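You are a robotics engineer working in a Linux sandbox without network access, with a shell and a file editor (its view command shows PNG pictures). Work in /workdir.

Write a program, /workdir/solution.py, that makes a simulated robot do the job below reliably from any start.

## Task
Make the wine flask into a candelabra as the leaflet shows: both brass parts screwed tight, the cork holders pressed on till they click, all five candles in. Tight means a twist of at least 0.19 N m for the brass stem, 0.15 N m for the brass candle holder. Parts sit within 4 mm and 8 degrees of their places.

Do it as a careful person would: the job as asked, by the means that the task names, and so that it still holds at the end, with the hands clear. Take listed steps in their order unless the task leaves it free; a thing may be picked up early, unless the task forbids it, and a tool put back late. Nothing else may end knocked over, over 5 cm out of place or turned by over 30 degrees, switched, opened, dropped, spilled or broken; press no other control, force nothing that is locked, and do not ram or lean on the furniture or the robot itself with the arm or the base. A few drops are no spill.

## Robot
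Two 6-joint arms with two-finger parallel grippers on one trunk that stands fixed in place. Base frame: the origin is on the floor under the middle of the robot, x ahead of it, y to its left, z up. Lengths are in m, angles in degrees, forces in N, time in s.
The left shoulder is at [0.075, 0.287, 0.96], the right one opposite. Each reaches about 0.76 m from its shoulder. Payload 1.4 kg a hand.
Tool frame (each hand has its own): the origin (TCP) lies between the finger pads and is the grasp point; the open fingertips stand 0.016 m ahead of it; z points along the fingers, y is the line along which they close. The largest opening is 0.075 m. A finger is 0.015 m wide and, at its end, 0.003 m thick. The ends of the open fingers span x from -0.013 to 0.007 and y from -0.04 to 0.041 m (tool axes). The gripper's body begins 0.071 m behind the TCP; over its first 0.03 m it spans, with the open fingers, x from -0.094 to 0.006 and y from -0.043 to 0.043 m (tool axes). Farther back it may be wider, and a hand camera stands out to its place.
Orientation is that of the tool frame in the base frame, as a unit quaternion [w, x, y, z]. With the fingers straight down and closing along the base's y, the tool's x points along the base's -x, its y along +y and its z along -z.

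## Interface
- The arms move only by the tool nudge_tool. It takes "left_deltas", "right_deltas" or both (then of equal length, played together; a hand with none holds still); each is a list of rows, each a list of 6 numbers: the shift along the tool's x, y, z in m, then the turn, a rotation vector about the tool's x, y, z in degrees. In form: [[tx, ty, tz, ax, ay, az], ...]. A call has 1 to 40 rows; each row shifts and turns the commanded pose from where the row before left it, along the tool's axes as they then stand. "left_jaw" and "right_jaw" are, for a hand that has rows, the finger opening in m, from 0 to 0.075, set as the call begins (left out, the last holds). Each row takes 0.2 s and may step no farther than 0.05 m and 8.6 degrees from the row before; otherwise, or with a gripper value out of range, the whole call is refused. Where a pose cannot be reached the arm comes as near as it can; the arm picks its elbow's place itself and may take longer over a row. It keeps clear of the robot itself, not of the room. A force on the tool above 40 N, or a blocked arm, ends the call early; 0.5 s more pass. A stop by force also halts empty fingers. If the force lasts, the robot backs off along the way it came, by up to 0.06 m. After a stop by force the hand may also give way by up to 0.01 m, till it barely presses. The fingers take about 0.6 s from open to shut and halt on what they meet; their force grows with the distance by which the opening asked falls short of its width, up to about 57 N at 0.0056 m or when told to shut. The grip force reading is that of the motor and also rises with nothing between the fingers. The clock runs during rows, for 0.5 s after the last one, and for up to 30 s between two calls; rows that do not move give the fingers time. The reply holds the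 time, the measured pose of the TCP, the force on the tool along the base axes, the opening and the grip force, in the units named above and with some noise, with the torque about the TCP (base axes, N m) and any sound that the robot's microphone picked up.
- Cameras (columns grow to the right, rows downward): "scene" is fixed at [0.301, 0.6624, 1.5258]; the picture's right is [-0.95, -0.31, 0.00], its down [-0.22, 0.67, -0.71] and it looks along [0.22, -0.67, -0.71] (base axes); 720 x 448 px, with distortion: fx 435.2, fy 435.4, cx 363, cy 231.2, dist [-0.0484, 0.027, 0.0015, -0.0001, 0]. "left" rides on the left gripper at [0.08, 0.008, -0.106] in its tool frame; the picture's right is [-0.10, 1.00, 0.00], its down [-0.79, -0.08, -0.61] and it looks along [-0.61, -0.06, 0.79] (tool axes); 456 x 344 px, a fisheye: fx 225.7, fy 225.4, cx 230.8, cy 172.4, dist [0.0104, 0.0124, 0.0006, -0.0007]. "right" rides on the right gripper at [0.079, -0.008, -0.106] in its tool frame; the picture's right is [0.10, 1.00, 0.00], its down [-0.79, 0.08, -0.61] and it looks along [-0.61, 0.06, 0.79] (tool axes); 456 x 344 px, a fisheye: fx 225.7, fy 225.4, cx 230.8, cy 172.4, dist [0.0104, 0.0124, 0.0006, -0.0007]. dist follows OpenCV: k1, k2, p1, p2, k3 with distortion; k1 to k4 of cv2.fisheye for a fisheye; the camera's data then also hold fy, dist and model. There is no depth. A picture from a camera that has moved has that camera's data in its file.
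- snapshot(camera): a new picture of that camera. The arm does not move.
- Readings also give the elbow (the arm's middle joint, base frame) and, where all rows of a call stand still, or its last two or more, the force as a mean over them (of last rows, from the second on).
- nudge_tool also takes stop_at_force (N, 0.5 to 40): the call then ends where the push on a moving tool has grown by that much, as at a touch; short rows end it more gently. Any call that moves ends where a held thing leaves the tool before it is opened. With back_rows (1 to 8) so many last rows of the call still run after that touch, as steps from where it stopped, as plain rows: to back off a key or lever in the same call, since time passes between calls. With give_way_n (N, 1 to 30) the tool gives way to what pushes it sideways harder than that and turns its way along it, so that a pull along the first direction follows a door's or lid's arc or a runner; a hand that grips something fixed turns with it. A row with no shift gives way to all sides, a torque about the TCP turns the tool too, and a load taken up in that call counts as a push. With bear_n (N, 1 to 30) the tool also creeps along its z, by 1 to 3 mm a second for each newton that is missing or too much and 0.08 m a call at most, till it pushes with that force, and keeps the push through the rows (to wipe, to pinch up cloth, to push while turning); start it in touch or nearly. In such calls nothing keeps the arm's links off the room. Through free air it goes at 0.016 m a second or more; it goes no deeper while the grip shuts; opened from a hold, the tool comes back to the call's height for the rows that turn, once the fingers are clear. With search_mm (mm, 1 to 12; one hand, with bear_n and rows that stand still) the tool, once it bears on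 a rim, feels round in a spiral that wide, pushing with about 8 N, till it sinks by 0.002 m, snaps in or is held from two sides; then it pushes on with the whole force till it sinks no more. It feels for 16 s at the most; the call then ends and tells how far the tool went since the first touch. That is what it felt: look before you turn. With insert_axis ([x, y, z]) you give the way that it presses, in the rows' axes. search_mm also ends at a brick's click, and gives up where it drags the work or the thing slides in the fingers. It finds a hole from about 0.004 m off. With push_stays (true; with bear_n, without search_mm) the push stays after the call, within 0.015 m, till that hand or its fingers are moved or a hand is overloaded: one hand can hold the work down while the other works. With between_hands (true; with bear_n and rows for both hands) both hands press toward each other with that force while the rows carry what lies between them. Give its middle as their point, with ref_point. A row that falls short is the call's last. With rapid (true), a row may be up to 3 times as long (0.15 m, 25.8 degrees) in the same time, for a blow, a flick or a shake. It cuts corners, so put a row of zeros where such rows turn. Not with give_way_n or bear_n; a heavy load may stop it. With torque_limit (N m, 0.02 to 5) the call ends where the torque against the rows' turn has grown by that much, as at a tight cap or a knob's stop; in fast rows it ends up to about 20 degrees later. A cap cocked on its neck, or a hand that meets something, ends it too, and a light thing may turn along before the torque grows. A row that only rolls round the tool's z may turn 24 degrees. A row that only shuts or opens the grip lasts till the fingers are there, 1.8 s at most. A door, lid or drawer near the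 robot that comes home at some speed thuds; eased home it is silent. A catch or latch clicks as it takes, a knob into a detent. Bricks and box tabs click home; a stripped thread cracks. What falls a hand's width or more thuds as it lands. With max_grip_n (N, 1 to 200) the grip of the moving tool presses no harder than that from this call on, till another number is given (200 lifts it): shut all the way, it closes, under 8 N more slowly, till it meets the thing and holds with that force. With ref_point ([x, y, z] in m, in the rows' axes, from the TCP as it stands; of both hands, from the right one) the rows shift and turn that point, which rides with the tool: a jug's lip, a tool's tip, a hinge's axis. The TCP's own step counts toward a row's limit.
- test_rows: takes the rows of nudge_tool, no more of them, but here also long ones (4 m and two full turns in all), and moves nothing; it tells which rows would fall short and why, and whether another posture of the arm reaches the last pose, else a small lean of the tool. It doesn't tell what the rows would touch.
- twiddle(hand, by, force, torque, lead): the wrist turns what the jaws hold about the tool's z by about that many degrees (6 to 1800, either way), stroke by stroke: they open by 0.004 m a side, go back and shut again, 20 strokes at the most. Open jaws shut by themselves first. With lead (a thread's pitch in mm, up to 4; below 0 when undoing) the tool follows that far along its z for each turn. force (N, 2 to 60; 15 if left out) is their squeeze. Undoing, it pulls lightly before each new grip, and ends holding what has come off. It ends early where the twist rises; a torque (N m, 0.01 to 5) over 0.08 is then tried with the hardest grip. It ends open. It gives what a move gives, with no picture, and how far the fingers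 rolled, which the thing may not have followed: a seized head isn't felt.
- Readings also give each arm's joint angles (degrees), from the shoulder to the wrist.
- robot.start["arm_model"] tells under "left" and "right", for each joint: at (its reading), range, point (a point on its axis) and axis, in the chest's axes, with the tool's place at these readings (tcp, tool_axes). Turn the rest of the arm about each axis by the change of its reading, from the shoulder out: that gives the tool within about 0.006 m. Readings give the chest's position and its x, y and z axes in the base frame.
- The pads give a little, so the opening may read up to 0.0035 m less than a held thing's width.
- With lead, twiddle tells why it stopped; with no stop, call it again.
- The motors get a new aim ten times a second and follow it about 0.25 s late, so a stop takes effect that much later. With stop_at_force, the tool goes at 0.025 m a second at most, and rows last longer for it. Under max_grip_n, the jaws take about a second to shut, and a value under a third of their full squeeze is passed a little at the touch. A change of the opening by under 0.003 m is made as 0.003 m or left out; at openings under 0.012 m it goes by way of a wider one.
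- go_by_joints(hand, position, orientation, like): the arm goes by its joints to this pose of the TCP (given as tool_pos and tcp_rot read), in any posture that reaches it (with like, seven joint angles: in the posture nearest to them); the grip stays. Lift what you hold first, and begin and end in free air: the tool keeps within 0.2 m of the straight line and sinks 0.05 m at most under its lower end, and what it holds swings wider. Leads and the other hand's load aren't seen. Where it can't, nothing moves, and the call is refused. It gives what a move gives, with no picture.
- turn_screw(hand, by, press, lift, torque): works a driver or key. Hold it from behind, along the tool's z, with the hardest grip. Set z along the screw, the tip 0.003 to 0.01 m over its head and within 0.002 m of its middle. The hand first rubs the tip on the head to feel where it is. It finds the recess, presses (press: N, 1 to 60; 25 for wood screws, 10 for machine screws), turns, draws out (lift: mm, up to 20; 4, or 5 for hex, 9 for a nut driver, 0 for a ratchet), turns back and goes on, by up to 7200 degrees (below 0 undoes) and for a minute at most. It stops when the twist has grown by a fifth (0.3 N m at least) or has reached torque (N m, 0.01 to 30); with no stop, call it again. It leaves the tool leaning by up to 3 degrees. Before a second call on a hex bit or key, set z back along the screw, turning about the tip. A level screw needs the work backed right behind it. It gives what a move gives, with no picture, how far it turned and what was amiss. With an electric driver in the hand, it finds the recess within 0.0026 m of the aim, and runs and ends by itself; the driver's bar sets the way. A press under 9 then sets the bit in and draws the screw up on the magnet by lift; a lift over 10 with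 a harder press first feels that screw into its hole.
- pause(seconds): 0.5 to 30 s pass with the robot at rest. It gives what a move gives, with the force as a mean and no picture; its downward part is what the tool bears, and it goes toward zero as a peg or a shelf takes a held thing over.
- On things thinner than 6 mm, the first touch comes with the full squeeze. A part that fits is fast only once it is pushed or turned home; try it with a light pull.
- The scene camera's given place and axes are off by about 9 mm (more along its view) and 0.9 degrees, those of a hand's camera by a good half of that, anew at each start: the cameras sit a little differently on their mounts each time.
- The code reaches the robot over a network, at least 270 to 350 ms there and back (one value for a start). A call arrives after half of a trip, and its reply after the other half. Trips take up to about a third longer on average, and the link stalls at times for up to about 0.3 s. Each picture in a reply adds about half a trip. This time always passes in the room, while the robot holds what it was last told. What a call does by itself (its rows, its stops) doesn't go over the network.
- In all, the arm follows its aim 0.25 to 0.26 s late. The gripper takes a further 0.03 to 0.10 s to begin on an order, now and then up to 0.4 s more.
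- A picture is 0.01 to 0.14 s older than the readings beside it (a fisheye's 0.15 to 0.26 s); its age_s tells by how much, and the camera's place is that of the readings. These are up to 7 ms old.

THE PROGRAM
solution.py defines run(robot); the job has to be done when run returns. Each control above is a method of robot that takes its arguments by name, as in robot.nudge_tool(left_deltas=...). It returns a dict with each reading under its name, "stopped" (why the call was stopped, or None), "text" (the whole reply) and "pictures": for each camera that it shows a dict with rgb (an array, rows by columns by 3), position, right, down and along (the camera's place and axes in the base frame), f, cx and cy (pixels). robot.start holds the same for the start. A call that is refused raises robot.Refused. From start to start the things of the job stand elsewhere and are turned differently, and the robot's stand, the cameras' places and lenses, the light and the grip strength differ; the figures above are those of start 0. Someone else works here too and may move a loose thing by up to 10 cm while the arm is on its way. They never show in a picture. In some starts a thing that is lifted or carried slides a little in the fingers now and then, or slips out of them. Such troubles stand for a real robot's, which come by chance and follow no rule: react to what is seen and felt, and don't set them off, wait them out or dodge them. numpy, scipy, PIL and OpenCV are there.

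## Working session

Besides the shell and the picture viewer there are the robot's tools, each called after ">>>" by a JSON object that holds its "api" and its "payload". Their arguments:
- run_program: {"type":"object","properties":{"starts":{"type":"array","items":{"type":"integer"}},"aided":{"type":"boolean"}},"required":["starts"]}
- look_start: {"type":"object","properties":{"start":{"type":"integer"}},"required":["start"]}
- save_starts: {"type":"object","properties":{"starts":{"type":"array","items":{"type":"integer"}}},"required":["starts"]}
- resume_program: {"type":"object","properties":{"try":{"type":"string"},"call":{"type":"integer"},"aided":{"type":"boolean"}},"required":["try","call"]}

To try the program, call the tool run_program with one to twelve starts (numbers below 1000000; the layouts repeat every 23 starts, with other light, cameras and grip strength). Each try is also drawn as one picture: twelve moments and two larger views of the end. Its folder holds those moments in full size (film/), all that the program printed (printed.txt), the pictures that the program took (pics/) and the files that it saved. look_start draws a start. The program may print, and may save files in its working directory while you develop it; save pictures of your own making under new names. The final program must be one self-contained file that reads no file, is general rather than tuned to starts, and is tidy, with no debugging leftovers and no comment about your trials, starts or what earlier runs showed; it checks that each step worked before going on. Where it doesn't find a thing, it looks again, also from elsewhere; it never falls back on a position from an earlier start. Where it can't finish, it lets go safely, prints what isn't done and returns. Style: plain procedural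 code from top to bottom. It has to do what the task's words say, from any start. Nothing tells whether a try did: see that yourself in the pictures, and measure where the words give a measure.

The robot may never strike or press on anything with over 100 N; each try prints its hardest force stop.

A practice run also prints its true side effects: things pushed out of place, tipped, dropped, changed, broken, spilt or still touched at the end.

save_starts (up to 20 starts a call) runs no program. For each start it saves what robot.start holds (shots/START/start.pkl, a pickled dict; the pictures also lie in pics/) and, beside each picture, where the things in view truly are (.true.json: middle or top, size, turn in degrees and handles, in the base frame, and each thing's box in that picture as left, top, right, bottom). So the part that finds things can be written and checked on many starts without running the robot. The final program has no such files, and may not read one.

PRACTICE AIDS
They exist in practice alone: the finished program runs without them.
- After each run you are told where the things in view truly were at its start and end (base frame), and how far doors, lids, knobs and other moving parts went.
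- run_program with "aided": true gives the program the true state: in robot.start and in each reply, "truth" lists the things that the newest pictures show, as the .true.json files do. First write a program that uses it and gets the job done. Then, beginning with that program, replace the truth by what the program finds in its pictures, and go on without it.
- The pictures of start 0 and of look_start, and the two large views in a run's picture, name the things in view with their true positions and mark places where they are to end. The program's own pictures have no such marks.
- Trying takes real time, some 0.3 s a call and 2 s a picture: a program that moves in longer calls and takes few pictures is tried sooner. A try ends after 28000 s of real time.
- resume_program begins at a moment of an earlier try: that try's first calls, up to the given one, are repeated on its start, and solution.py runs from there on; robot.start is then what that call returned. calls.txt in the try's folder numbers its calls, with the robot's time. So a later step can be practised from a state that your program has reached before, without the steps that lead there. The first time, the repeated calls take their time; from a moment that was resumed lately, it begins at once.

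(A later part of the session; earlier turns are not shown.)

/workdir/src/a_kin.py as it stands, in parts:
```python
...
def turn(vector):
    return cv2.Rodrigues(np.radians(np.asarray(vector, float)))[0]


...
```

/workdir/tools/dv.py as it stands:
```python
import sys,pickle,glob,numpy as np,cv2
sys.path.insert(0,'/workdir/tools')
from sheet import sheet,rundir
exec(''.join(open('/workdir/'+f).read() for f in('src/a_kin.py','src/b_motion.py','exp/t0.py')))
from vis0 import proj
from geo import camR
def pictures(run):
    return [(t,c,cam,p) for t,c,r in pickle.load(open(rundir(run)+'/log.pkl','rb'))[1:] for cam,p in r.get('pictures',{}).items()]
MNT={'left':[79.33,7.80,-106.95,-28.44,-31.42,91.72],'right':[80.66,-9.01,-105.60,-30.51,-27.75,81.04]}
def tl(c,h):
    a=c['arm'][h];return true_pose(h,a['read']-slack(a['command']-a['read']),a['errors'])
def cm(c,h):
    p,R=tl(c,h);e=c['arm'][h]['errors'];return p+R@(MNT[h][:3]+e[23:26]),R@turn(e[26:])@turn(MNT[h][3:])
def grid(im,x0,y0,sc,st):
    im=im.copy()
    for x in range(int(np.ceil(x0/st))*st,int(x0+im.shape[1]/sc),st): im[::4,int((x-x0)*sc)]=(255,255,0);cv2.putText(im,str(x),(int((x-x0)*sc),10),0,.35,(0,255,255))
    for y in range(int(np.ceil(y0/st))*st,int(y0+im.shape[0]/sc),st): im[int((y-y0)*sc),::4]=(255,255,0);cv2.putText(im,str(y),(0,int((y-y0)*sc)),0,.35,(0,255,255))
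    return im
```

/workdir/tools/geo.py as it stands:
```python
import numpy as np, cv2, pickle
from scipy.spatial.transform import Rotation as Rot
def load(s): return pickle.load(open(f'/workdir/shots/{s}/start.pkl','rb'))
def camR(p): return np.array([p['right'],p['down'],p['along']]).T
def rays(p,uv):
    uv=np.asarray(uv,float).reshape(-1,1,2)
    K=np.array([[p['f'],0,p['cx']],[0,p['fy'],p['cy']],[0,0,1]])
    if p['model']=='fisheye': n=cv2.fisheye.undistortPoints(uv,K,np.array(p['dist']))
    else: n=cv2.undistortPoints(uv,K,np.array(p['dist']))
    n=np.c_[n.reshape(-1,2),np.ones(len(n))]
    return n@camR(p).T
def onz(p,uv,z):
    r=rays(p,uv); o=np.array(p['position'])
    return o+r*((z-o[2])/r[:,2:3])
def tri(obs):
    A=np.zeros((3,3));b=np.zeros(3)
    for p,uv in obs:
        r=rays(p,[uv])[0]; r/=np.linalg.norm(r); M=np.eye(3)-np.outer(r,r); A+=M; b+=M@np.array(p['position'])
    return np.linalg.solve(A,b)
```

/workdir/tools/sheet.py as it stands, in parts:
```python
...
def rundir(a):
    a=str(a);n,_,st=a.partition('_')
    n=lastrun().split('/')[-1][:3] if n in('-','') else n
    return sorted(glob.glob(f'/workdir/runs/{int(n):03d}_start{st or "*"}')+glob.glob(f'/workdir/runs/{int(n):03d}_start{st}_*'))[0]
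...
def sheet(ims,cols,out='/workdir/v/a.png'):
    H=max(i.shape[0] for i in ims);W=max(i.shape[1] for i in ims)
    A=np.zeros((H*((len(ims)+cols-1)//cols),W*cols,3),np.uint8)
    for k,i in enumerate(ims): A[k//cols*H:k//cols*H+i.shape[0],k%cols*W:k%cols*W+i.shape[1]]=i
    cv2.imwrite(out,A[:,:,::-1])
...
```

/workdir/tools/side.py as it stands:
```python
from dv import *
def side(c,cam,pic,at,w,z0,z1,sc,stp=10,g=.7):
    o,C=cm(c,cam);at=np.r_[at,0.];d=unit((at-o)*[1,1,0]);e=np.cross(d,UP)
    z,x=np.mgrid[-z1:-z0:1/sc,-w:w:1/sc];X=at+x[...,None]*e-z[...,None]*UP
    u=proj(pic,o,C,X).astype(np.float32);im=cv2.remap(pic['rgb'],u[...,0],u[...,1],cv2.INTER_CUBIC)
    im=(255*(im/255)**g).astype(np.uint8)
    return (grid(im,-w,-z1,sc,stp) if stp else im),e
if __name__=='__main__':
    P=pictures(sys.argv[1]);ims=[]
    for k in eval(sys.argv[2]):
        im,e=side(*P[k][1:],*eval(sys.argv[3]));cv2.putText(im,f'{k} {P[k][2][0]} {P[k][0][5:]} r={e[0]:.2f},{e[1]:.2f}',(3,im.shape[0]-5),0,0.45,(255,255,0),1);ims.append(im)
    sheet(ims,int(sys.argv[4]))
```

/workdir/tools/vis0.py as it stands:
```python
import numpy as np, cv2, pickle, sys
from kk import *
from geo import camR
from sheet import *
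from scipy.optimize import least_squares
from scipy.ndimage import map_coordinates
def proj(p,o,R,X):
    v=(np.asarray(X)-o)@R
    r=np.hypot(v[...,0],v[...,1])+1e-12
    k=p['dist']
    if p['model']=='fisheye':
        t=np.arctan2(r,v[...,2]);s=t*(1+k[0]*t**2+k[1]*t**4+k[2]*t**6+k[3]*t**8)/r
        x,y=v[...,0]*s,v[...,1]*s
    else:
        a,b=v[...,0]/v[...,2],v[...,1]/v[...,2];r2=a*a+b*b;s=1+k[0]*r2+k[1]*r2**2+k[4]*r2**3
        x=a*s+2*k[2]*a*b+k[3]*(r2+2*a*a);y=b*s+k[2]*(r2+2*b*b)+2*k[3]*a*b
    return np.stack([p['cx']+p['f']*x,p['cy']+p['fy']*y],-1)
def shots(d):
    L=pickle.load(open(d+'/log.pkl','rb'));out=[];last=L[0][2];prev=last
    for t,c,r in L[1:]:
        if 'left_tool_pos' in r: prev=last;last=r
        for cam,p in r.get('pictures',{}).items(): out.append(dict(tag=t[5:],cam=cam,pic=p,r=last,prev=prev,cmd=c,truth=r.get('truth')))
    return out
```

>>> {"api": "run_program", "payload": {"starts": [0,1,2,3,4,5,6,7,8,9,10,11], "aided": true}}

```text
start 0: the program ran to its end; ended at 58 s after 35 calls; force stops 0; side effects: none; picture: runs/028_start0/film.png
truly, at the start (base frame, m): copper drip pan middle [0.374, -0.107, 0.745], turned -138.0 degrees; wooden bead middle [0.416, 0.035, 0.752], turned 34.0 degrees; dark arm middle [0.676, 0.232, 0.753], turned 75.0 degrees; pale arm middle [0.478, 0.315, 0.753], turned -13.0 degrees; tin drip dish middle [0.434, 0.115, 0.744], turned -112.0 degrees; red candle middle [0.588, -0.328, 0.787], turned -126.0 degrees; tin drip dish middle [0.565, 0.098, 0.744], turned -101.0 degrees; red candle middle [0.567, -0.357, 0.787], turned -126.0 degrees; tin drip dish middle [0.507, -0.015, 0.744], turned 17.0 degrees; red candle middle [0.545, -0.386, 0.787], turned -126.0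 degrees; tin drip dish middle [0.522, 0.201, 0.744], turned 104.0 degrees; red candle middle [0.524, -0.415, 0.787], turned -126.0 degrees; tin drip dish middle [0.46, -0.09, 0.744], turned 11.0 degrees; white candle middle [0.503, -0.444, 0.787], turned -126.0 degrees; brass stem middle [0.401, -0.23, 0.758], turned -12.0 degrees; brass candle holder middle [0.571, 0.027, 0.754], turned -132.0 degrees
truly, at the end (base frame, m): copper drip pan middle [0.374, -0.107, 0.745], turned -138.0 degrees; wooden bead middle [0.416, 0.035, 0.752], turned 34.0 degrees; dark arm middle [0.676, 0.232, 0.753], turned 75.0 degrees; pale arm middle [0.478, 0.315, 0.753], turned -13.0 degrees; tin drip dish middle [0.434, 0.115, 0.744], turned -112.0 degrees; red candle middle [0.588, -0.328, 0.787], turned -126.0 degrees; tin drip dish middle [0.565, 0.098, 0.744], turned -101.0 degrees; red candle middle [0.567, -0.357, 0.787], turned -126.0 degrees; tin drip dish middle [0.507, -0.015, 0.744], turned 17.0 degrees; red candle middle [0.545, -0.386, 0.787], turned -126.0 degrees; tin drip dish middle [0.522, 0.201, 0.744], turned 104.0 degrees; red candle middle [0.524, -0.415, 0.787], turned -126.0 degrees; tin drip dish middle [0.46, -0.09, 0.744], turned 11.0 degrees; white candle middle [0.503, -0.444, 0.787], turned -126.0 degrees; brass stem middle [0.401, -0.23, 0.758], turned -12.0 degrees; brass candle holder middle [0.571, 0.027, 0.754], turned -132.0 degrees

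start 1: the program ran to its end; ended at 59 s after 35 calls; force stops 0; side effects: none; picture: runs/028_start1/film.png
truly, at the start (base frame, m): copper drip pan middle [0.545, -0.048, 0.745], turned 90.0 degrees; wooden bead middle [0.461, 0.108, 0.752], turned 103.0 degrees; dark arm middle [0.305, 0.485, 0.753], turned 175.0 degrees; pale arm middle [0.382, 0.259, 0.753], turned 81.0 degrees; tin drip dish middle [0.283, 0.382, 0.744], turned -84.0 degrees; red candle middle [0.541, -0.267, 0.787], turned -78.0 degrees; tin drip dish middle [0.291, 0.193, 0.744], turned 93.0 degrees; red candle middle [0.548, -0.302, 0.787], turned -78.0 degrees; tin drip dish middle [0.225, 0.193, 0.744], turned -1.0 degrees; red candle middle [0.556, -0.337, 0.787], turned -78.0 degrees; tin drip dish middle [0.478, 0.183, 0.744], turned 167.0 degrees; red candle middle [0.563, -0.372, 0.787], turned -78.0 degrees; tin drip dish middle [0.232, 0.108, 0.744], turned -26.0 degrees; white candle middle [0.571, -0.408, 0.787], turned -78.0 degrees; brass stem middle [0.3, 0.065, 0.758], turned 109.0 degrees; brass candle holder middle [0.395, -0.477, 0.754], turned 169.0 degrees
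truly, at the end (base frame, m): copper drip pan middle [0.545, -0.048, 0.745], turned 90.0 degrees; wooden bead middle [0.461, 0.108, 0.752], turned 103.0 degrees; dark arm middle [0.305, 0.485, 0.753], turned 175.0 degrees; pale arm middle [0.382, 0.259, 0.753], turned 81.0 degrees; tin drip dish middle [0.283, 0.382, 0.744], turned -84.0 degrees; red candle middle [0.541, -0.267, 0.787], turned -78.0 degrees; tin drip dish middle [0.291, 0.193, 0.744], turned 93.0 degrees; red candle middle [0.548, -0.302, 0.787], turned -78.0 degrees; tin drip dish middle [0.225, 0.193, 0.744], turned -1.0 degrees; red candle middle [0.556, -0.337, 0.787], turned -78.0 degrees; tin drip dish middle [0.478, 0.183, 0.744], turned 167.0 degrees; red candle middle [0.563, -0.372, 0.787], turned -78.0 degrees; tin drip dish middle [0.232, 0.108, 0.744], turned -26.0 degrees; white candle middle [0.571, -0.408, 0.787], turned -78.0 degrees; brass stem middle [0.3, 0.065, 0.758], turned 109.0 degrees; brass candle holder middle [0.395, -0.477, 0.754], turned 169.0 degrees

start 2: the program ran to its end; ended at 60 s after 35 calls; force stops 0; side effects: none; picture: runs/028_start2/film.png
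truly, at the start (base frame, m): copper drip pan middle [0.474, 0.193, 0.745], turned 46.0 degrees; wooden bead middle [0.378, 0.328, 0.752], turned -3.0 degrees; dark arm middle [0.615, 0.25, 0.753], turned 87.0 degrees; pale arm middle [0.549, 0.266, 0.753], turned -93.0 degrees; tin drip dish middle [0.616, -0.011, 0.744], turned -179.0 degrees; red candle middle [0.592, -0.226, 0.787], turned -108.0 degrees; tin drip dish middle [0.384, -0.004, 0.744], turned -141.0 degrees; red candle middle [0.581, -0.26, 0.787], turned -108.0 degrees; tin drip dish middle [0.365, 0.403, 0.744], turned 138.0 degrees; red candle middle [0.569, -0.294, 0.787], turned -108.0 degrees; tin drip dish middle [0.552, 0.409, 0.744], turned 108.0 degrees; red candle middle [0.558, -0.328, 0.787], turned -108.0 degrees; tin drip dish middle [0.483, 0.089, 0.744], turned -40.0 degrees; white candle middle [0.547, -0.362, 0.787], turned -108.0 degrees; brass stem middle [0.455, 0.345, 0.758], turned 83.0 degrees; brass candle holder middle [0.653, -0.136, 0.754], turned -55.0 degrees
truly, at the end (base frame, m): copper drip pan middle [0.474, 0.193, 0.745], turned 46.0 degrees; wooden bead middle [0.378, 0.328, 0.752], turned -3.0 degrees; dark arm middle [0.615, 0.25, 0.753], turned 87.0 degrees; pale arm middle [0.549, 0.266, 0.753], turned -93.0 degrees; tin drip dish middle [0.616, -0.011, 0.744], turned -179.0 degrees; red candle middle [0.592, -0.226, 0.787], turned -108.0 degrees; tin drip dish middle [0.384, -0.004, 0.744], turned -141.0 degrees; red candle middle [0.581, -0.26, 0.787], turned -108.0 degrees; tin drip dish middle [0.365, 0.403, 0.744], turned 138.0 degrees; red candle middle [0.569, -0.294, 0.787], turned -108.0 degrees; tin drip dish middle [0.552, 0.409, 0.744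], turned 108.0 degrees; red candle middle [0.558, -0.328, 0.787], turned -108.0 degrees; tin drip dish middle [0.483, 0.089, 0.744], turned -40.0 degrees; white candle middle [0.547, -0.362, 0.787], turned -108.0 degrees; brass stem middle [0.455, 0.345, 0.758], turned 83.0 degrees; brass candle holder middle [0.653, -0.136, 0.754], turned -55.0 degrees

start 3: the program ran to its end; ended at 61 s after 35 calls; force stops 0; side effects: none; picture: runs/028_start3/film.png
truly, at the start (base frame, m): copper drip pan middle [0.627, 0.11, 0.745], turned -133.0 degrees; wooden bead middle [0.314, 0.143, 0.752], turned 3.0 degrees; dark arm middle [0.428, 0.388, 0.753], turned -7.0 degrees; pale arm middle [0.426, 0.162, 0.753], turned 89.0 degrees; tin drip dish middle [0.358, 0.269, 0.744], turned 82.0 degrees; red candle middle [0.458, -0.242, 0.787], turned -73.0 degrees; tin drip dish middle [0.622, 0.396, 0.744], turned -29.0 degrees; red candle middle [0.469, -0.276, 0.787], turned -73.0 degrees; tin drip dish middle [0.287, 0.247, 0.744], turned 151.0 degrees; red candle middle [0.479, -0.311, 0.787], turned -73.0 degrees; tin drip dish middle [0.242, 0.338, 0.744], turned -126.0 degrees; red candle middle [0.49, -0.345, 0.787], turned -73.0 degrees; tin drip dish middle [0.317, 0.064, 0.744], turned 103.0 degrees; white candle middle [0.501, -0.38, 0.787], turned -73.0 degrees; brass stem middle [0.337, -0.231, 0.758], turned 70.0 degrees; brass candle holder middle [0.315, -0.074, 0.754], turned -104.0 degrees
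truly, at the end (base frame, m): copper drip pan middle [0.627, 0.11, 0.745], turned -133.0 degrees; wooden bead middle [0.314, 0.143, 0.752], turned 3.0 degrees; dark arm middle [0.428, 0.388, 0.753], turned -7.0 degrees; pale arm middle [0.426, 0.162, 0.753], turned 89.0 degrees; tin drip dish middle [0.358, 0.269, 0.744], turned 82.0 degrees; red candle middle [0.458, -0.242, 0.787], turned -73.0 degrees; tin drip dish middle [0.622, 0.396, 0.744], turned -29.0 degrees; red candle middle [0.469, -0.276, 0.787], turned -73.0 degrees; tin drip dish middle [0.287, 0.247, 0.744], turned 151.0 degrees; red candle middle [0.479, -0.311, 0.787], turned -73.0 degrees; tin drip dish middle [0.242, 0.338, 0.744], turned -126.0 degrees; red candle middle [0.49, -0.345, 0.787], turned -73.0 degrees; tin drip dish middle [0.317, 0.064, 0.744], turned 103.0 degrees; white candle middle [0.501, -0.38, 0.787], turned -73.0 degrees; brass stem middle [0.337, -0.231, 0.758], turned 70.0 degrees; brass candle holder middle [0.315, -0.074, 0.754], turned -104.0 degrees

start 4: the program ran to its end; ended at 62 s after 35 calls; force stops 0; side effects: none; picture: runs/028_start4/film.png
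truly, at the start (base frame, m): copper drip pan middle [0.243, -0.053, 0.745], turned -60.0 degrees; wooden bead middle [0.516, 0.138, 0.752], turned 57.0 degrees; dark arm middle [0.438, 0.36, 0.753], turned -174.0 degrees; pale arm middle [0.427, 0.177, 0.753], turned -90.0 degrees; tin drip dish middle [0.344, 0.241, 0.744], turned -113.0 degrees; red candle middle [0.564, -0.317, 0.787], turned -109.0 degrees; tin drip dish middle [0.301, 0.066, 0.744], turned 125.0 degrees; red candle middle [0.552, -0.351, 0.787], turned -109.0 degrees; tin drip dish middle [0.281, 0.162, 0.744], turned -100.0 degrees; red candle middle [0.541, -0.385, 0.787], turned -109.0 degrees; tin drip dish middle [0.376, 0.125, 0.744], turned -179.0 degrees; red candle middle [0.529, -0.419, 0.787], turned -109.0 degrees; tin drip dish middle [0.26, 0.342, 0.744], turned -96.0 degrees; white candle middle [0.517, -0.453, 0.787], turned -109.0 degrees; brass stem middle [0.551, -0.201, 0.758], turned 54.0 degrees; brass candle holder middle [0.406, -0.266, 0.754], turned -50.0 degrees
truly, at the end (base frame, m): copper drip pan middle [0.243, -0.053, 0.745], turned -60.0 degrees; wooden bead middle [0.516, 0.138, 0.752], turned 57.0 degrees; dark arm middle [0.438, 0.36, 0.753], turned -174.0 degrees; pale arm middle [0.427, 0.177, 0.753], turned -90.0 degrees; tin drip dish middle [0.344, 0.241, 0.744], turned -113.0 degrees; red candle middle [0.564, -0.317, 0.787], turned -109.0 degrees; tin drip dish middle [0.301, 0.066, 0.744], turned 125.0 degrees; red candle middle [0.552, -0.351, 0.787], turned -109.0 degrees; tin drip dish middle [0.281, 0.162, 0.744], turned -100.0 degrees; red candle middle [0.541, -0.385, 0.787], turned -109.0 degrees; tin drip dish middle [0.376, 0.125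, 0.744], turned -179.0 degrees; red candle middle [0.529, -0.419, 0.787], turned -109.0 degrees; tin drip dish middle [0.26, 0.342, 0.744], turned -96.0 degrees; white candle middle [0.517, -0.453, 0.787], turned -109.0 degrees; brass stem middle [0.551, -0.201, 0.758], turned 54.0 degrees; brass candle holder middle [0.406, -0.266, 0.754], turned -50.0 degrees

start 5: the program ran to its end; ended at 59 s after 35 calls; force stops 0; side effects: none; picture: runs/028_start5/film.png
truly, at the start (base frame, m): copper drip pan middle [0.353, 0.166, 0.745], turned -1.0 degrees; wooden bead middle [0.273, 0.033, 0.752], turned 114.0 degrees; dark arm middle [0.493, 0.103, 0.753], turned 96.0 degrees; pale arm middle [0.43, 0.111, 0.753], turned 96.0 degrees; tin drip dish middle [0.343, 0.066, 0.744], turned 25.0 degrees; red candle middle [0.445, -0.383, 0.787], turned -102.0 degrees; tin drip dish middle [0.342, 0.254, 0.744], turned -74.0 degrees; red candle middle [0.437, -0.419, 0.787], turned -102.0 degrees; tin drip dish middle [0.362, -0.039, 0.744], turned 49.0 degrees; red candle middle [0.43, -0.454, 0.787], turned -102.0 degrees; tin drip dish middle [0.261, -0.092, 0.744], turned 130.0 degrees; red candle middle [0.422, -0.489, 0.787], turned -102.0 degrees; tin drip dish middle [0.24, 0.156, 0.744], turned -168.0 degrees; white candle middle [0.414, -0.524, 0.787], turned -102.0 degrees; brass stem middle [0.223, 0.245, 0.758], turned -105.0 degrees; brass candle holder middle [0.332, -0.461, 0.754], turned -108.0 degrees
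truly, at the end (base frame, m): copper drip pan middle [0.353, 0.166, 0.745], turned -1.0 degrees; wooden bead middle [0.273, 0.033, 0.752], turned 114.0 degrees; dark arm middle [0.493, 0.103, 0.753], turned 96.0 degrees; pale arm middle [0.43, 0.111, 0.753], turned 96.0 degrees; tin drip dish middle [0.343, 0.066, 0.744], turned 25.0 degrees; red candle middle [0.445, -0.383, 0.787], turned -102.0 degrees; tin drip dish middle [0.342, 0.254, 0.744], turned -74.0 degrees; red candle middle [0.437, -0.419, 0.787], turned -102.0 degrees; tin drip dish middle [0.362, -0.039, 0.744], turned 49.0 degrees; red candle middle [0.43, -0.454, 0.787], turned -102.0 degrees; tin drip dish middle [0.261, -0.092, 0.744], turned 130.0 degrees; red candle middle [0.422, -0.489, 0.787], turned -102.0 degrees; tin drip dish middle [0.24, 0.156, 0.744], turned -168.0 degrees; white candle middle [0.414, -0.524, 0.787], turned -102.0 degrees; brass stem middle [0.223, 0.245, 0.758], turned -105.0 degrees; brass candle holder middle [0.332, -0.461, 0.754], turned -108.0 degrees

start 6: the program ran to its end; ended at 58 s after 35 calls; force stops 0; side effects: none; picture: runs/028_start6/film.png
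truly, at the start (base frame, m): copper drip pan middle [0.672, -0.015, 0.745], turned -143.0 degrees; wooden bead middle [0.617, 0.164, 0.752], turned 39.0 degrees; dark arm middle [0.672, 0.178, 0.753], turned 85.0 degrees; pale arm middle [0.538, 0.084, 0.753], turned -74.0 degrees; tin drip dish middle [0.354, 0.014, 0.744], turned -45.0 degrees; red candle middle [0.583, -0.329, 0.787], turned -120.0 degrees; tin drip dish middle [0.4, 0.138, 0.744], turned -43.0 degrees; red candle middle [0.566, -0.36, 0.787], turned -120.0 degrees; tin drip dish middle [0.341, 0.329, 0.744], turned 105.0 degrees; red candle middle [0.548, -0.391, 0.787], turned -120.0 degrees; tin drip dish middle [0.445, 0.013, 0.744], turned 130.0 degrees; red candle middle [0.53, -0.422, 0.787], turned -120.0 degrees; tin drip dish middle [0.431, 0.249, 0.744], turned -73.0 degrees; white candle middle [0.512, -0.454, 0.787], turned -120.0 degrees; brass stem middle [0.398, -0.099, 0.758], turned 52.0 degrees; brass candle holder middle [0.634, -0.571, 0.754], turned -69.0 degrees
truly, at the end (base frame, m): copper drip pan middle [0.672, -0.015, 0.745], turned -143.0 degrees; wooden bead middle [0.617, 0.164, 0.752], turned 39.0 degrees; dark arm middle [0.672, 0.178, 0.753], turned 85.0 degrees; pale arm middle [0.538, 0.084, 0.753], turned -74.0 degrees; tin drip dish middle [0.354, 0.014, 0.744], turned -45.0 degrees; red candle middle [0.583, -0.329, 0.787], turned -120.0 degrees; tin drip dish middle [0.4, 0.138, 0.744], turned -43.0 degrees; red candle middle [0.566, -0.36, 0.787], turned -120.0 degrees; tin drip dish middle [0.341, 0.329, 0.744], turned 105.0 degrees; red candle middle [0.548, -0.391, 0.787], turned -120.0 degrees; tin drip dish middle [0.445, 0.013, 0.744],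 turned 130.0 degrees; red candle middle [0.53, -0.422, 0.787], turned -120.0 degrees; tin drip dish middle [0.431, 0.249, 0.744], turned -73.0 degrees; white candle middle [0.512, -0.454, 0.787], turned -120.0 degrees; brass stem middle [0.398, -0.099, 0.758], turned 52.0 degrees; brass candle holder middle [0.634, -0.571, 0.754], turned -69.0 degrees

start 7: the program ran to its end; ended at 61 s after 35 calls; force stops 0; side effects: none; picture: runs/028_start7/film.png
truly, at the start (base frame, m): copper drip pan middle [0.536, -0.083, 0.745], turned 103.0 degrees; wooden bead middle [0.486, -0.207, 0.752], turned 15.0 degrees; dark arm middle [0.564, 0.226, 0.753], turned -103.0 degrees; pale arm middle [0.323, 0.379, 0.753], turned 32.0 degrees; tin drip dish middle [0.323, 0.131, 0.744], turned 59.0 degrees; red candle middle [0.468, -0.279, 0.787], turned -127.0 degrees; tin drip dish middle [0.371, 0.226, 0.744], turned -52.0 degrees; red candle middle [0.446, -0.308, 0.787], turned -127.0 degrees; tin drip dish middle [0.274, 0.26, 0.744], turned -167.0 degrees; red candle middle [0.424, -0.337, 0.787], turned -127.0 degrees; tin drip dish middle [0.309, 0.046, 0.744], turned 125.0 degrees; red candle middle [0.403, -0.366, 0.787], turned -127.0 degrees; tin drip dish middle [0.235, 0.025, 0.744], turned 89.0 degrees; white candle middle [0.381, -0.394, 0.787], turned -127.0 degrees; brass stem middle [0.431, 0.035, 0.758], turned 114.0 degrees; brass candle holder middle [0.583, -0.226, 0.754], turned -171.0 degrees
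truly, at the end (base frame, m): copper drip pan middle [0.536, -0.083, 0.745], turned 103.0 degrees; wooden bead middle [0.486, -0.207, 0.752], turned 15.0 degrees; dark arm middle [0.564, 0.226, 0.753], turned -103.0 degrees; pale arm middle [0.323, 0.379, 0.753], turned 32.0 degrees; tin drip dish middle [0.323, 0.131, 0.744], turned 59.0 degrees; red candle middle [0.468, -0.279, 0.787], turned -127.0 degrees; tin drip dish middle [0.371, 0.226, 0.744], turned -52.0 degrees; red candle middle [0.446, -0.308, 0.787], turned -127.0 degrees; tin drip dish middle [0.274, 0.26, 0.744], turned -167.0 degrees; red candle middle [0.424, -0.337, 0.787], turned -127.0 degrees; tin drip dish middle [0.309, 0.046, 0.744], turned 125.0 degrees; red candle middle [0.403, -0.366, 0.787], turned -127.0 degrees; tin drip dish middle [0.235, 0.025, 0.744], turned 89.0 degrees; white candle middle [0.381, -0.394, 0.787], turned -127.0 degrees; brass stem middle [0.431, 0.035, 0.758], turned 114.0 degrees; brass candle holder middle [0.583, -0.226, 0.754], turned -171.0 degrees

start 8: the program ran to its end; ended at 61 s after 36 calls; force stops 0; side effects: none; picture: runs/028_start8/film.png
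truly, at the start (base frame, m): copper drip pan middle [0.637, 0.025, 0.745], turned 1.0 degrees; wooden bead middle [0.306, 0.152, 0.752], turned 98.0 degrees; dark arm middle [0.42, 0.469, 0.753], turned -6.0 degrees; pale arm middle [0.557, 0.321, 0.753], turned -21.0 degrees; tin drip dish middle [0.402, 0.084, 0.744], turned 89.0 degrees; red candle middle [0.552, -0.302, 0.787], turned -130.0 degrees; tin drip dish middle [0.378, 0.216, 0.744], turned -8.0 degrees; red candle middle [0.529, -0.33, 0.787], turned -130.0 degrees; tin drip dish middle [0.371, 0.402, 0.744], turned -113.0 degrees; red candle middle [0.506, -0.357, 0.787], turned -130.0 degrees; tin drip dish middle [0.518, 0.195, 0.744], turned -81.0 degrees; red candle middle [0.483, -0.385, 0.787], turned -130.0 degrees; tin drip dish middle [0.377, 0.291, 0.744], turned -54.0 degrees; white candle middle [0.46, -0.413, 0.787], turned -130.0 degrees; brass stem middle [0.396, -0.02, 0.758], turned -48.0 degrees; brass candle holder middle [0.479, -0.165, 0.754], turned -65.0 degrees
truly, at the end (base frame, m): copper drip pan middle [0.637, 0.025, 0.745], turned 1.0 degrees; wooden bead middle [0.306, 0.152, 0.752], turned 98.0 degrees; dark arm middle [0.42, 0.469, 0.753], turned -6.0 degrees; pale arm middle [0.557, 0.321, 0.753], turned -21.0 degrees; tin drip dish middle [0.402, 0.084, 0.744], turned 89.0 degrees; red candle middle [0.552, -0.302, 0.787], turned -130.0 degrees; tin drip dish middle [0.378, 0.216, 0.744], turned -8.0 degrees; red candle middle [0.529, -0.33, 0.787], turned -130.0 degrees; tin drip dish middle [0.371, 0.402, 0.744], turned -113.0 degrees; red candle middle [0.506, -0.357, 0.787], turned -130.0 degrees; tin drip dish middle [0.518, 0.195, 0.744], turned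 -81.0 degrees; red candle middle [0.483, -0.385, 0.787], turned -130.0 degrees; tin drip dish middle [0.377, 0.291, 0.744], turned -54.0 degrees; white candle middle [0.46, -0.413, 0.787], turned -130.0 degrees; brass stem middle [0.396, -0.02, 0.758], turned -48.0 degrees; brass candle holder middle [0.479, -0.165, 0.754], turned -65.0 degrees

start 9: the program ran to its end; ended at 57 s after 35 calls; force stops 0; side effects: none; picture: runs/028_start9/film.png
truly, at the start (base frame, m): copper drip pan middle [0.457, 0.039, 0.745], turned -87.0 degrees; wooden bead middle [0.334, -0.048, 0.752], turned -40.0 degrees; dark arm middle [0.605, 0.222, 0.753], turned -93.0 degrees; pale arm middle [0.673, 0.126, 0.753], turned -95.0 degrees; tin drip dish middle [0.397, -0.13, 0.744], turned -41.0 degrees; red candle middle [0.633, -0.35, 0.787], turned -94.0 degrees; tin drip dish middle [0.345, 0.263, 0.744], turned -141.0 degrees; red candle middle [0.631, -0.386, 0.787], turned -94.0 degrees; tin drip dish middle [0.482, 0.322, 0.744], turned 84.0 degrees; red candle middle [0.628, -0.421, 0.787], turned -94.0 degrees; tin drip dish middle [0.327, 0.143, 0.744], turned -110.0 degrees; red candle middle [0.625, -0.457, 0.787], turned -94.0 degrees; tin drip dish middle [0.502, 0.118, 0.744], turned 79.0 degrees; white candle middle [0.623, -0.493, 0.787], turned -94.0 degrees; brass stem middle [0.453, 0.217, 0.758], turned -33.0 degrees; brass candle holder middle [0.465, -0.224, 0.754], turned 99.0 degrees
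truly, at the end (base frame, m): copper drip pan middle [0.457, 0.039, 0.745], turned -87.0 degrees; wooden bead middle [0.334, -0.048, 0.752], turned -40.0 degrees; dark arm middle [0.605, 0.222, 0.753], turned -93.0 degrees; pale arm middle [0.673, 0.126, 0.753], turned -95.0 degrees; tin drip dish middle [0.397, -0.13, 0.744], turned -41.0 degrees; red candle middle [0.633, -0.35, 0.787], turned -94.0 degrees; tin drip dish middle [0.345, 0.263, 0.744], turned -141.0 degrees; red candle middle [0.631, -0.386, 0.787], turned -94.0 degrees; tin drip dish middle [0.482, 0.322, 0.744], turned 84.0 degrees; red candle middle [0.628, -0.421, 0.787], turned -94.0 degrees; tin drip dish middle [0.327, 0.143, 0.744], turned -110.0 degrees; red candle middle [0.625, -0.457, 0.787], turned -94.0 degrees; tin drip dish middle [0.502, 0.118, 0.744], turned 79.0 degrees; white candle middle [0.623, -0.493, 0.787], turned -94.0 degrees; brass stem middle [0.453, 0.217, 0.758], turned -33.0 degrees; brass candle holder middle [0.465, -0.224, 0.754], turned 99.0 degrees

start 10: the program ran to its end; ended at 59 s after 35 calls; force stops 0; side effects: none; picture: runs/028_start10/film.png
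truly, at the start (base frame, m): copper drip pan middle [0.293, -0.165, 0.745], turned -85.0 degrees; wooden bead middle [0.468, 0.296, 0.752], turned 123.0 degrees; dark arm middle [0.532, 0.154, 0.753], turned 106.0 degrees; pale arm middle [0.415, 0.287, 0.753], turned 96.0 degrees; tin drip dish middle [0.453, 0.119, 0.744], turned 165.0 degrees; red candle middle [0.503, -0.284, 0.787], turned -96.0 degrees; tin drip dish middle [0.373, 0.128, 0.744], turned 32.0 degrees; red candle middle [0.499, -0.32, 0.787], turned -96.0 degrees; tin drip dish middle [0.258, 0.266, 0.744], turned 111.0 degrees; red candle middle [0.496, -0.355, 0.787], turned -96.0 degrees; tin drip dish middle [0.346, 0.202, 0.744], turned 160.0 degrees; red candle middle [0.492, -0.391, 0.787], turned -96.0 degrees; tin drip dish middle [0.295, -0.015, 0.744], turned -89.0 degrees; white candle middle [0.488, -0.427, 0.787], turned -96.0 degrees; brass stem middle [0.608, -0.17, 0.758], turned 151.0 degrees; brass candle holder middle [0.518, -0.211, 0.754], turned 162.0 degrees
truly, at the end (base frame, m): copper drip pan middle [0.293, -0.165, 0.745], turned -85.0 degrees; wooden bead middle [0.468, 0.296, 0.752], turned 123.0 degrees; dark arm middle [0.532, 0.154, 0.753], turned 106.0 degrees; pale arm middle [0.415, 0.287, 0.753], turned 96.0 degrees; tin drip dish middle [0.453, 0.119, 0.744], turned 165.0 degrees; red candle middle [0.503, -0.284, 0.787], turned -96.0 degrees; tin drip dish middle [0.373, 0.128, 0.744], turned 32.0 degrees; red candle middle [0.499, -0.32, 0.787], turned -96.0 degrees; tin drip dish middle [0.258, 0.266, 0.744], turned 111.0 degrees; red candle middle [0.496, -0.355, 0.787], turned -96.0 degrees; tin drip dish middle [0.346, 0.202, 0.744], turned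 160.0 degrees; red candle middle [0.492, -0.391, 0.787], turned -96.0 degrees; tin drip dish middle [0.295, -0.015, 0.744], turned -89.0 degrees; white candle middle [0.488, -0.427, 0.787], turned -96.0 degrees; brass stem middle [0.608, -0.17, 0.758], turned 151.0 degrees; brass candle holder middle [0.518, -0.211, 0.754], turned 162.0 degrees

start 11: the program ran to its end; ended at 61 s after 35 calls; force stops 0; side effects: none; picture: runs/028_start11/film.png
truly, at the start (base frame, m): copper drip pan middle [0.439, -0.258, 0.745], turned 86.0 degrees; wooden bead middle [0.329, -0.083, 0.752], turned 129.0 degrees; dark arm middle [0.562, 0.279, 0.753], turned -92.0 degrees; pale arm middle [0.486, 0.318, 0.753], turned 81.0 degrees; tin drip dish middle [0.279, 0.022, 0.744], turned -106.0 degrees; red candle middle [0.517, -0.375, 0.787], turned -77.0 degrees; tin drip dish middle [0.58, -0.095, 0.744], turned -141.0 degrees; red candle middle [0.525, -0.41, 0.787], turned -77.0 degrees; tin drip dish middle [0.391, 0.167, 0.744], turned -21.0 degrees; red candle middle [0.533, -0.445, 0.787], turned -77.0 degrees; tin drip dish middle [0.368, 0.298, 0.744], turned -49.0 degrees; red candle middle [0.541, -0.48, 0.787], turned -77.0 degrees; tin drip dish middle [0.357, -0.021, 0.744], turned 171.0 degrees; white candle middle [0.549, -0.515, 0.787], turned -77.0 degrees; brass stem middle [0.342, -0.18, 0.758], turned 144.0 degrees; cork candle holder middle [0.63, -0.287, 0.754], turned 118.0 degrees
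truly, at the end (base frame, m): copper drip pan middle [0.439, -0.258, 0.745], turned 86.0 degrees; wooden bead middle [0.329, -0.083, 0.752], turned 129.0 degrees; dark arm middle [0.562, 0.279, 0.753], turned -92.0 degrees; pale arm middle [0.486, 0.318, 0.753], turned 81.0 degrees; tin drip dish middle [0.279, 0.022, 0.744], turned -106.0 degrees; red candle middle [0.517, -0.375, 0.787], turned -77.0 degrees; tin drip dish middle [0.58, -0.095, 0.744], turned -141.0 degrees; red candle middle [0.525, -0.41, 0.787], turned -77.0 degrees; tin drip dish middle [0.391, 0.167, 0.744], turned -21.0 degrees; red candle middle [0.533, -0.445, 0.787], turned -77.0 degrees; tin drip dish middle [0.368, 0.298, 0.744], turned -49.0 degrees; red candle middle [0.541, -0.48, 0.787], turned -77.0 degrees; tin drip dish middle [0.357, -0.021, 0.744], turned 171.0 degrees; white candle middle [0.549, -0.515, 0.787], turned -77.0 degrees; brass stem middle [0.342, -0.18, 0.758], turned 144.0 degrees; brass candle holder middle [0.548, -0.211, 0.754], turned -117.0 degrees
```

```bash
cd /workdir && ./py tools/sheet.py 28_7 all 1 4
```

```text
15
```

View /workdir/v/a.png

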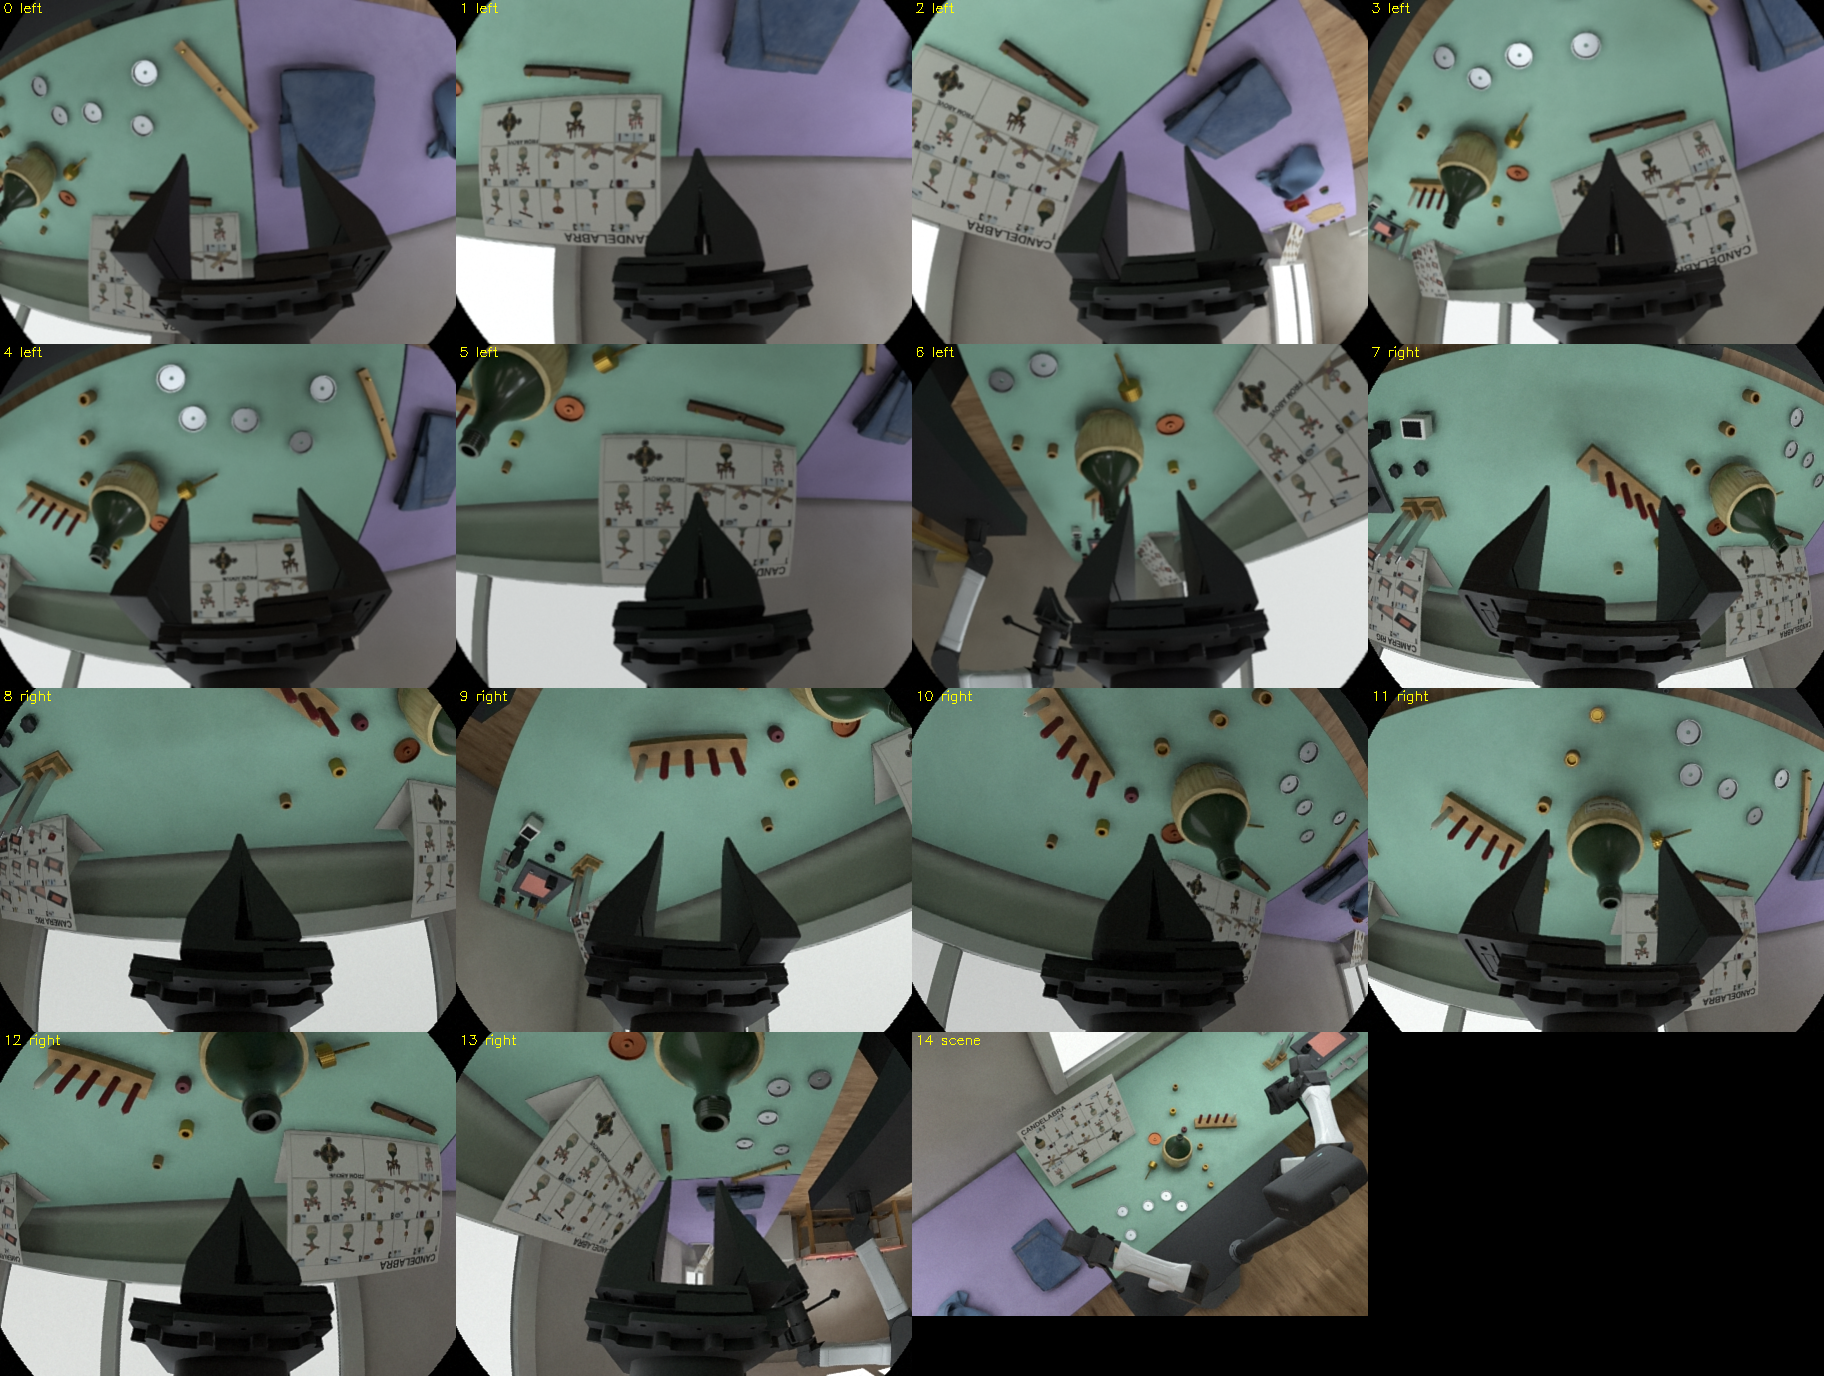

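```bash
cd /workdir && cat > /tmp/r.py <<'EOF'
from dv import *
L=pickle.load(open(rundir('28_7')+'/log.pkl','rb'))
for t,c,r in L[1:]:
    if 'pictures' in r and r['pictures']:
        T=r['truth'];print(type(T));T=T['things'] if isinstance(T,dict) else T;print(T[0],[x['name'] for x in T]);break
ims=[]
for s in range(12):
    P=pictures('28_%d'%s)
    for k in (4,11):
        im=cv2.GaussianBlur(P[k][3]['rgb'].astype(np.float32),(0,0),.8)[:200];l=np.log(im+4)
        a=l[...,0]-l[...,1];b=l[...,2]-l[...,1];m=(a<-.15)&(b<0.05)&(b>-.4)&(im[...,1]>70)
        print(s,k,np.median(im[m],0).round(),np.round([np.median(a[m]),np.median(b[m]),a[m].std(),b[m].std()],3),end=' | ')
    print()
    ims.append(P[11][3]['rgb'][:230])
sheet(ims,4)
EOF
./py /tmp/r.py
```

```text
<class 'list'>
{'name': 'copper drip pan', 'centre': [0.536, -0.083, 0.745], 'size': [0.058, 0.058, 0.01], 'yaw': 103.0, 'tilt': 0, 'foot_top_z': [0.74, 0.75]} ['copper drip pan', 'wooden bead', 'dark arm', 'pale arm', 'tin drip dish', 'red candle', 'tin drip dish', 'red candle', 'tin drip dish', 'red candle', 'tin drip dish', 'red candle', 'tin drip dish', 'white candle', 'brass stem', 'brass candle holder']
0 4 [102. 130. 116.] [-0.227 -0.111  0.014  0.014] | 0 11 [123. 155. 140.] [-0.227 -0.101  0.015  0.014] | 
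1 4 [122. 151. 129.] [-0.205 -0.151  0.011  0.011] | 1 11 [118. 149. 132.] [-0.224 -0.119  0.013  0.011] | 
2 4 [118. 150. 134.] [-0.229 -0.111  0.014  0.014] | 2 11 [123. 157. 144.] [-0.24  -0.085  0.015  0.014] | 
3 4 [125. 157. 137.] [-0.22  -0.134  0.013  0.013] | 3 11 [110. 139. 123.] [-0.229 -0.122  0.015  0.013] | 
4 4 [ 96. 129. 115.] [-0.287 -0.109  0.022  0.016] | 4 11 [115. 145. 126.] [-0.226 -0.134  0.013  0.012] | 
5 4 [ 87. 112.  96.] [-0.245 -0.144  0.018  0.015] | 5 11 [111. 145. 127.] [-0.252 -0.121  0.018  0.017] | 
6 4 [100. 131. 116.] [-0.263 -0.118  0.016  0.014] | 6 11 [112. 149. 137.] [-0.275 -0.084  0.019  0.017] | 
7 4 [103. 137. 123.] [-0.271 -0.105  0.019  0.014] | 7 11 [115. 152. 136.] [-0.268 -0.106  0.018  0.015] | 
8 4 [117. 147. 127.] [-0.215 -0.139  0.014  0.014] | 8 11 [114. 148. 130.] [-0.244 -0.122  0.017  0.015] | 
9 4 [112. 139. 120.] [-0.21  -0.14   0.011  0.012] | 9 11 [125. 163. 146.] [-0.254 -0.103  0.017  0.016] | 
10 4 [111. 143. 125.] [-0.239 -0.126  0.014  0.012] | 10 11 [112. 145. 128.] [-0.246 -0.119  0.016  0.014] | 
11 4 [107. 144. 132.] [-0.288 -0.088  0.02   0.016] | 11 11 [125. 153. 137.] [-0.2   -0.108  0.013  0.01 ] | 
```

View /workdir/v/a.png

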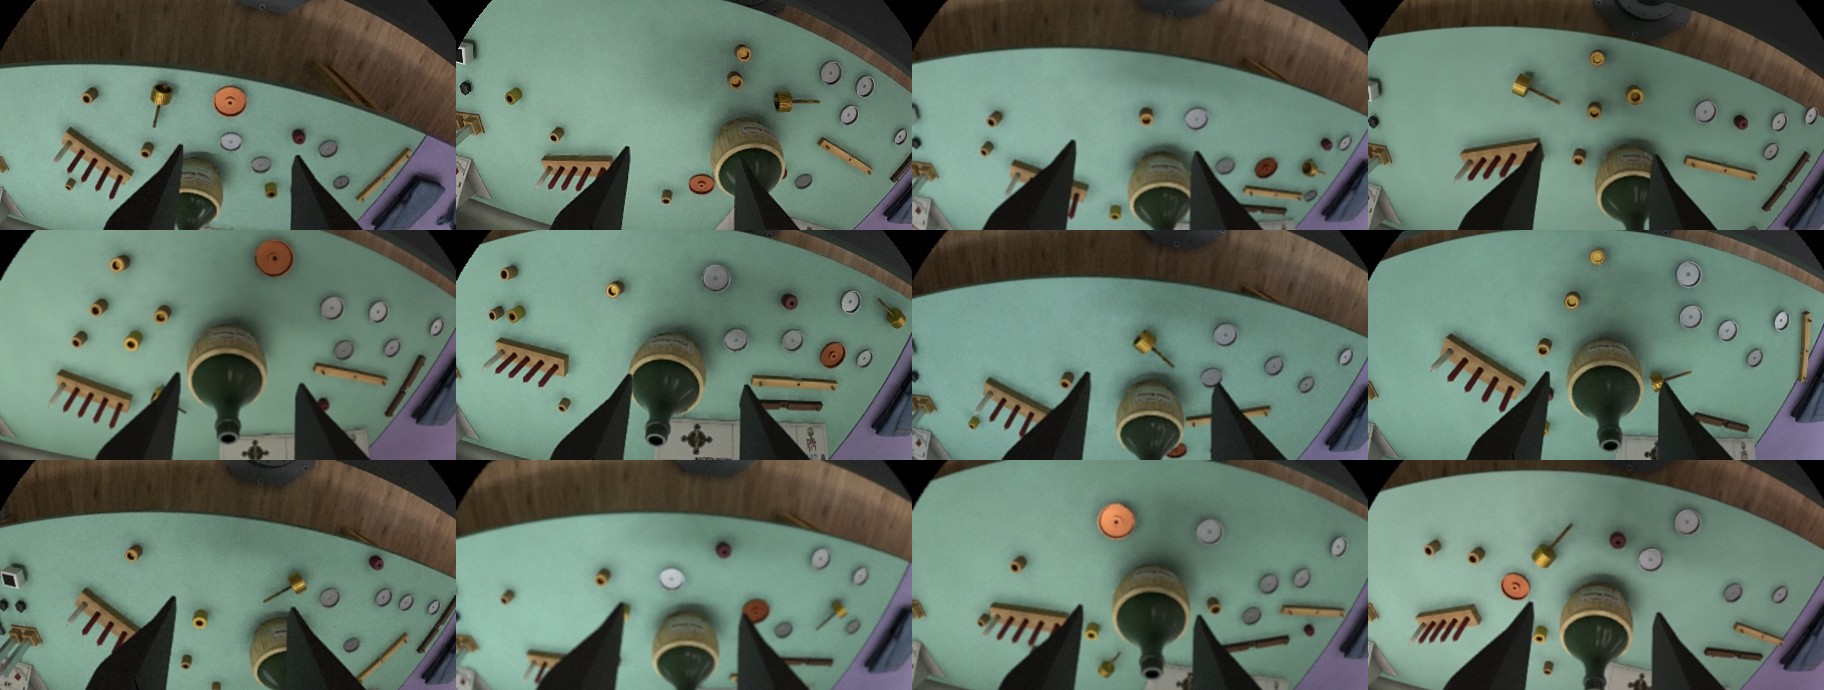

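```bash
cd /workdir && cat > /tmp/r.py <<'EOF'
from dv import *
from side import side
ims=[];sc=4
for s,k in ((0,0),(0,1),(1,7),(1,8)):
    t,c,h,p=pictures('28_%d'%s)[k]
    z,y=np.mgrid[-30:70:1/sc,-75:75:1/sc];X=np.stack([0*y+7,y,-z],-1)
    u=proj(p,np.array(MNT[h][:3]),turn(MNT[h][3:]),X).astype(np.float32);im=cv2.remap(p['rgb'],u[...,0],u[...,1],cv2.INTER_CUBIC)
    ims.append(grid((255*(im/255)**.55).astype(np.uint8),-75,-30,sc,10));print(c['arm'][h]['opening'])
sheet(ims,2)
P=pictures('8');print([(i,x[0],x[2]) for i,x in enumerate(P)][7:])
EOF
./py /tmp/r.py; cp v/a.png v/b.png; ./py tools/side.py 8 "[8,7]" "(569,-152),80,725,955,3.2" 2
```

```text
75.0
0.0
75.0
0.0
[(7, 'snap neck', 'right'), (8, 'snap ', 'left'), (9, 'snap lifted', 'left'), (10, 'snap ', 'right'), (11, 'snap lifted', 'left'), (12, 'snap lifted', 'left'), (13, 'snap ', 'left'), (14, 'snap ', 'right')]
```

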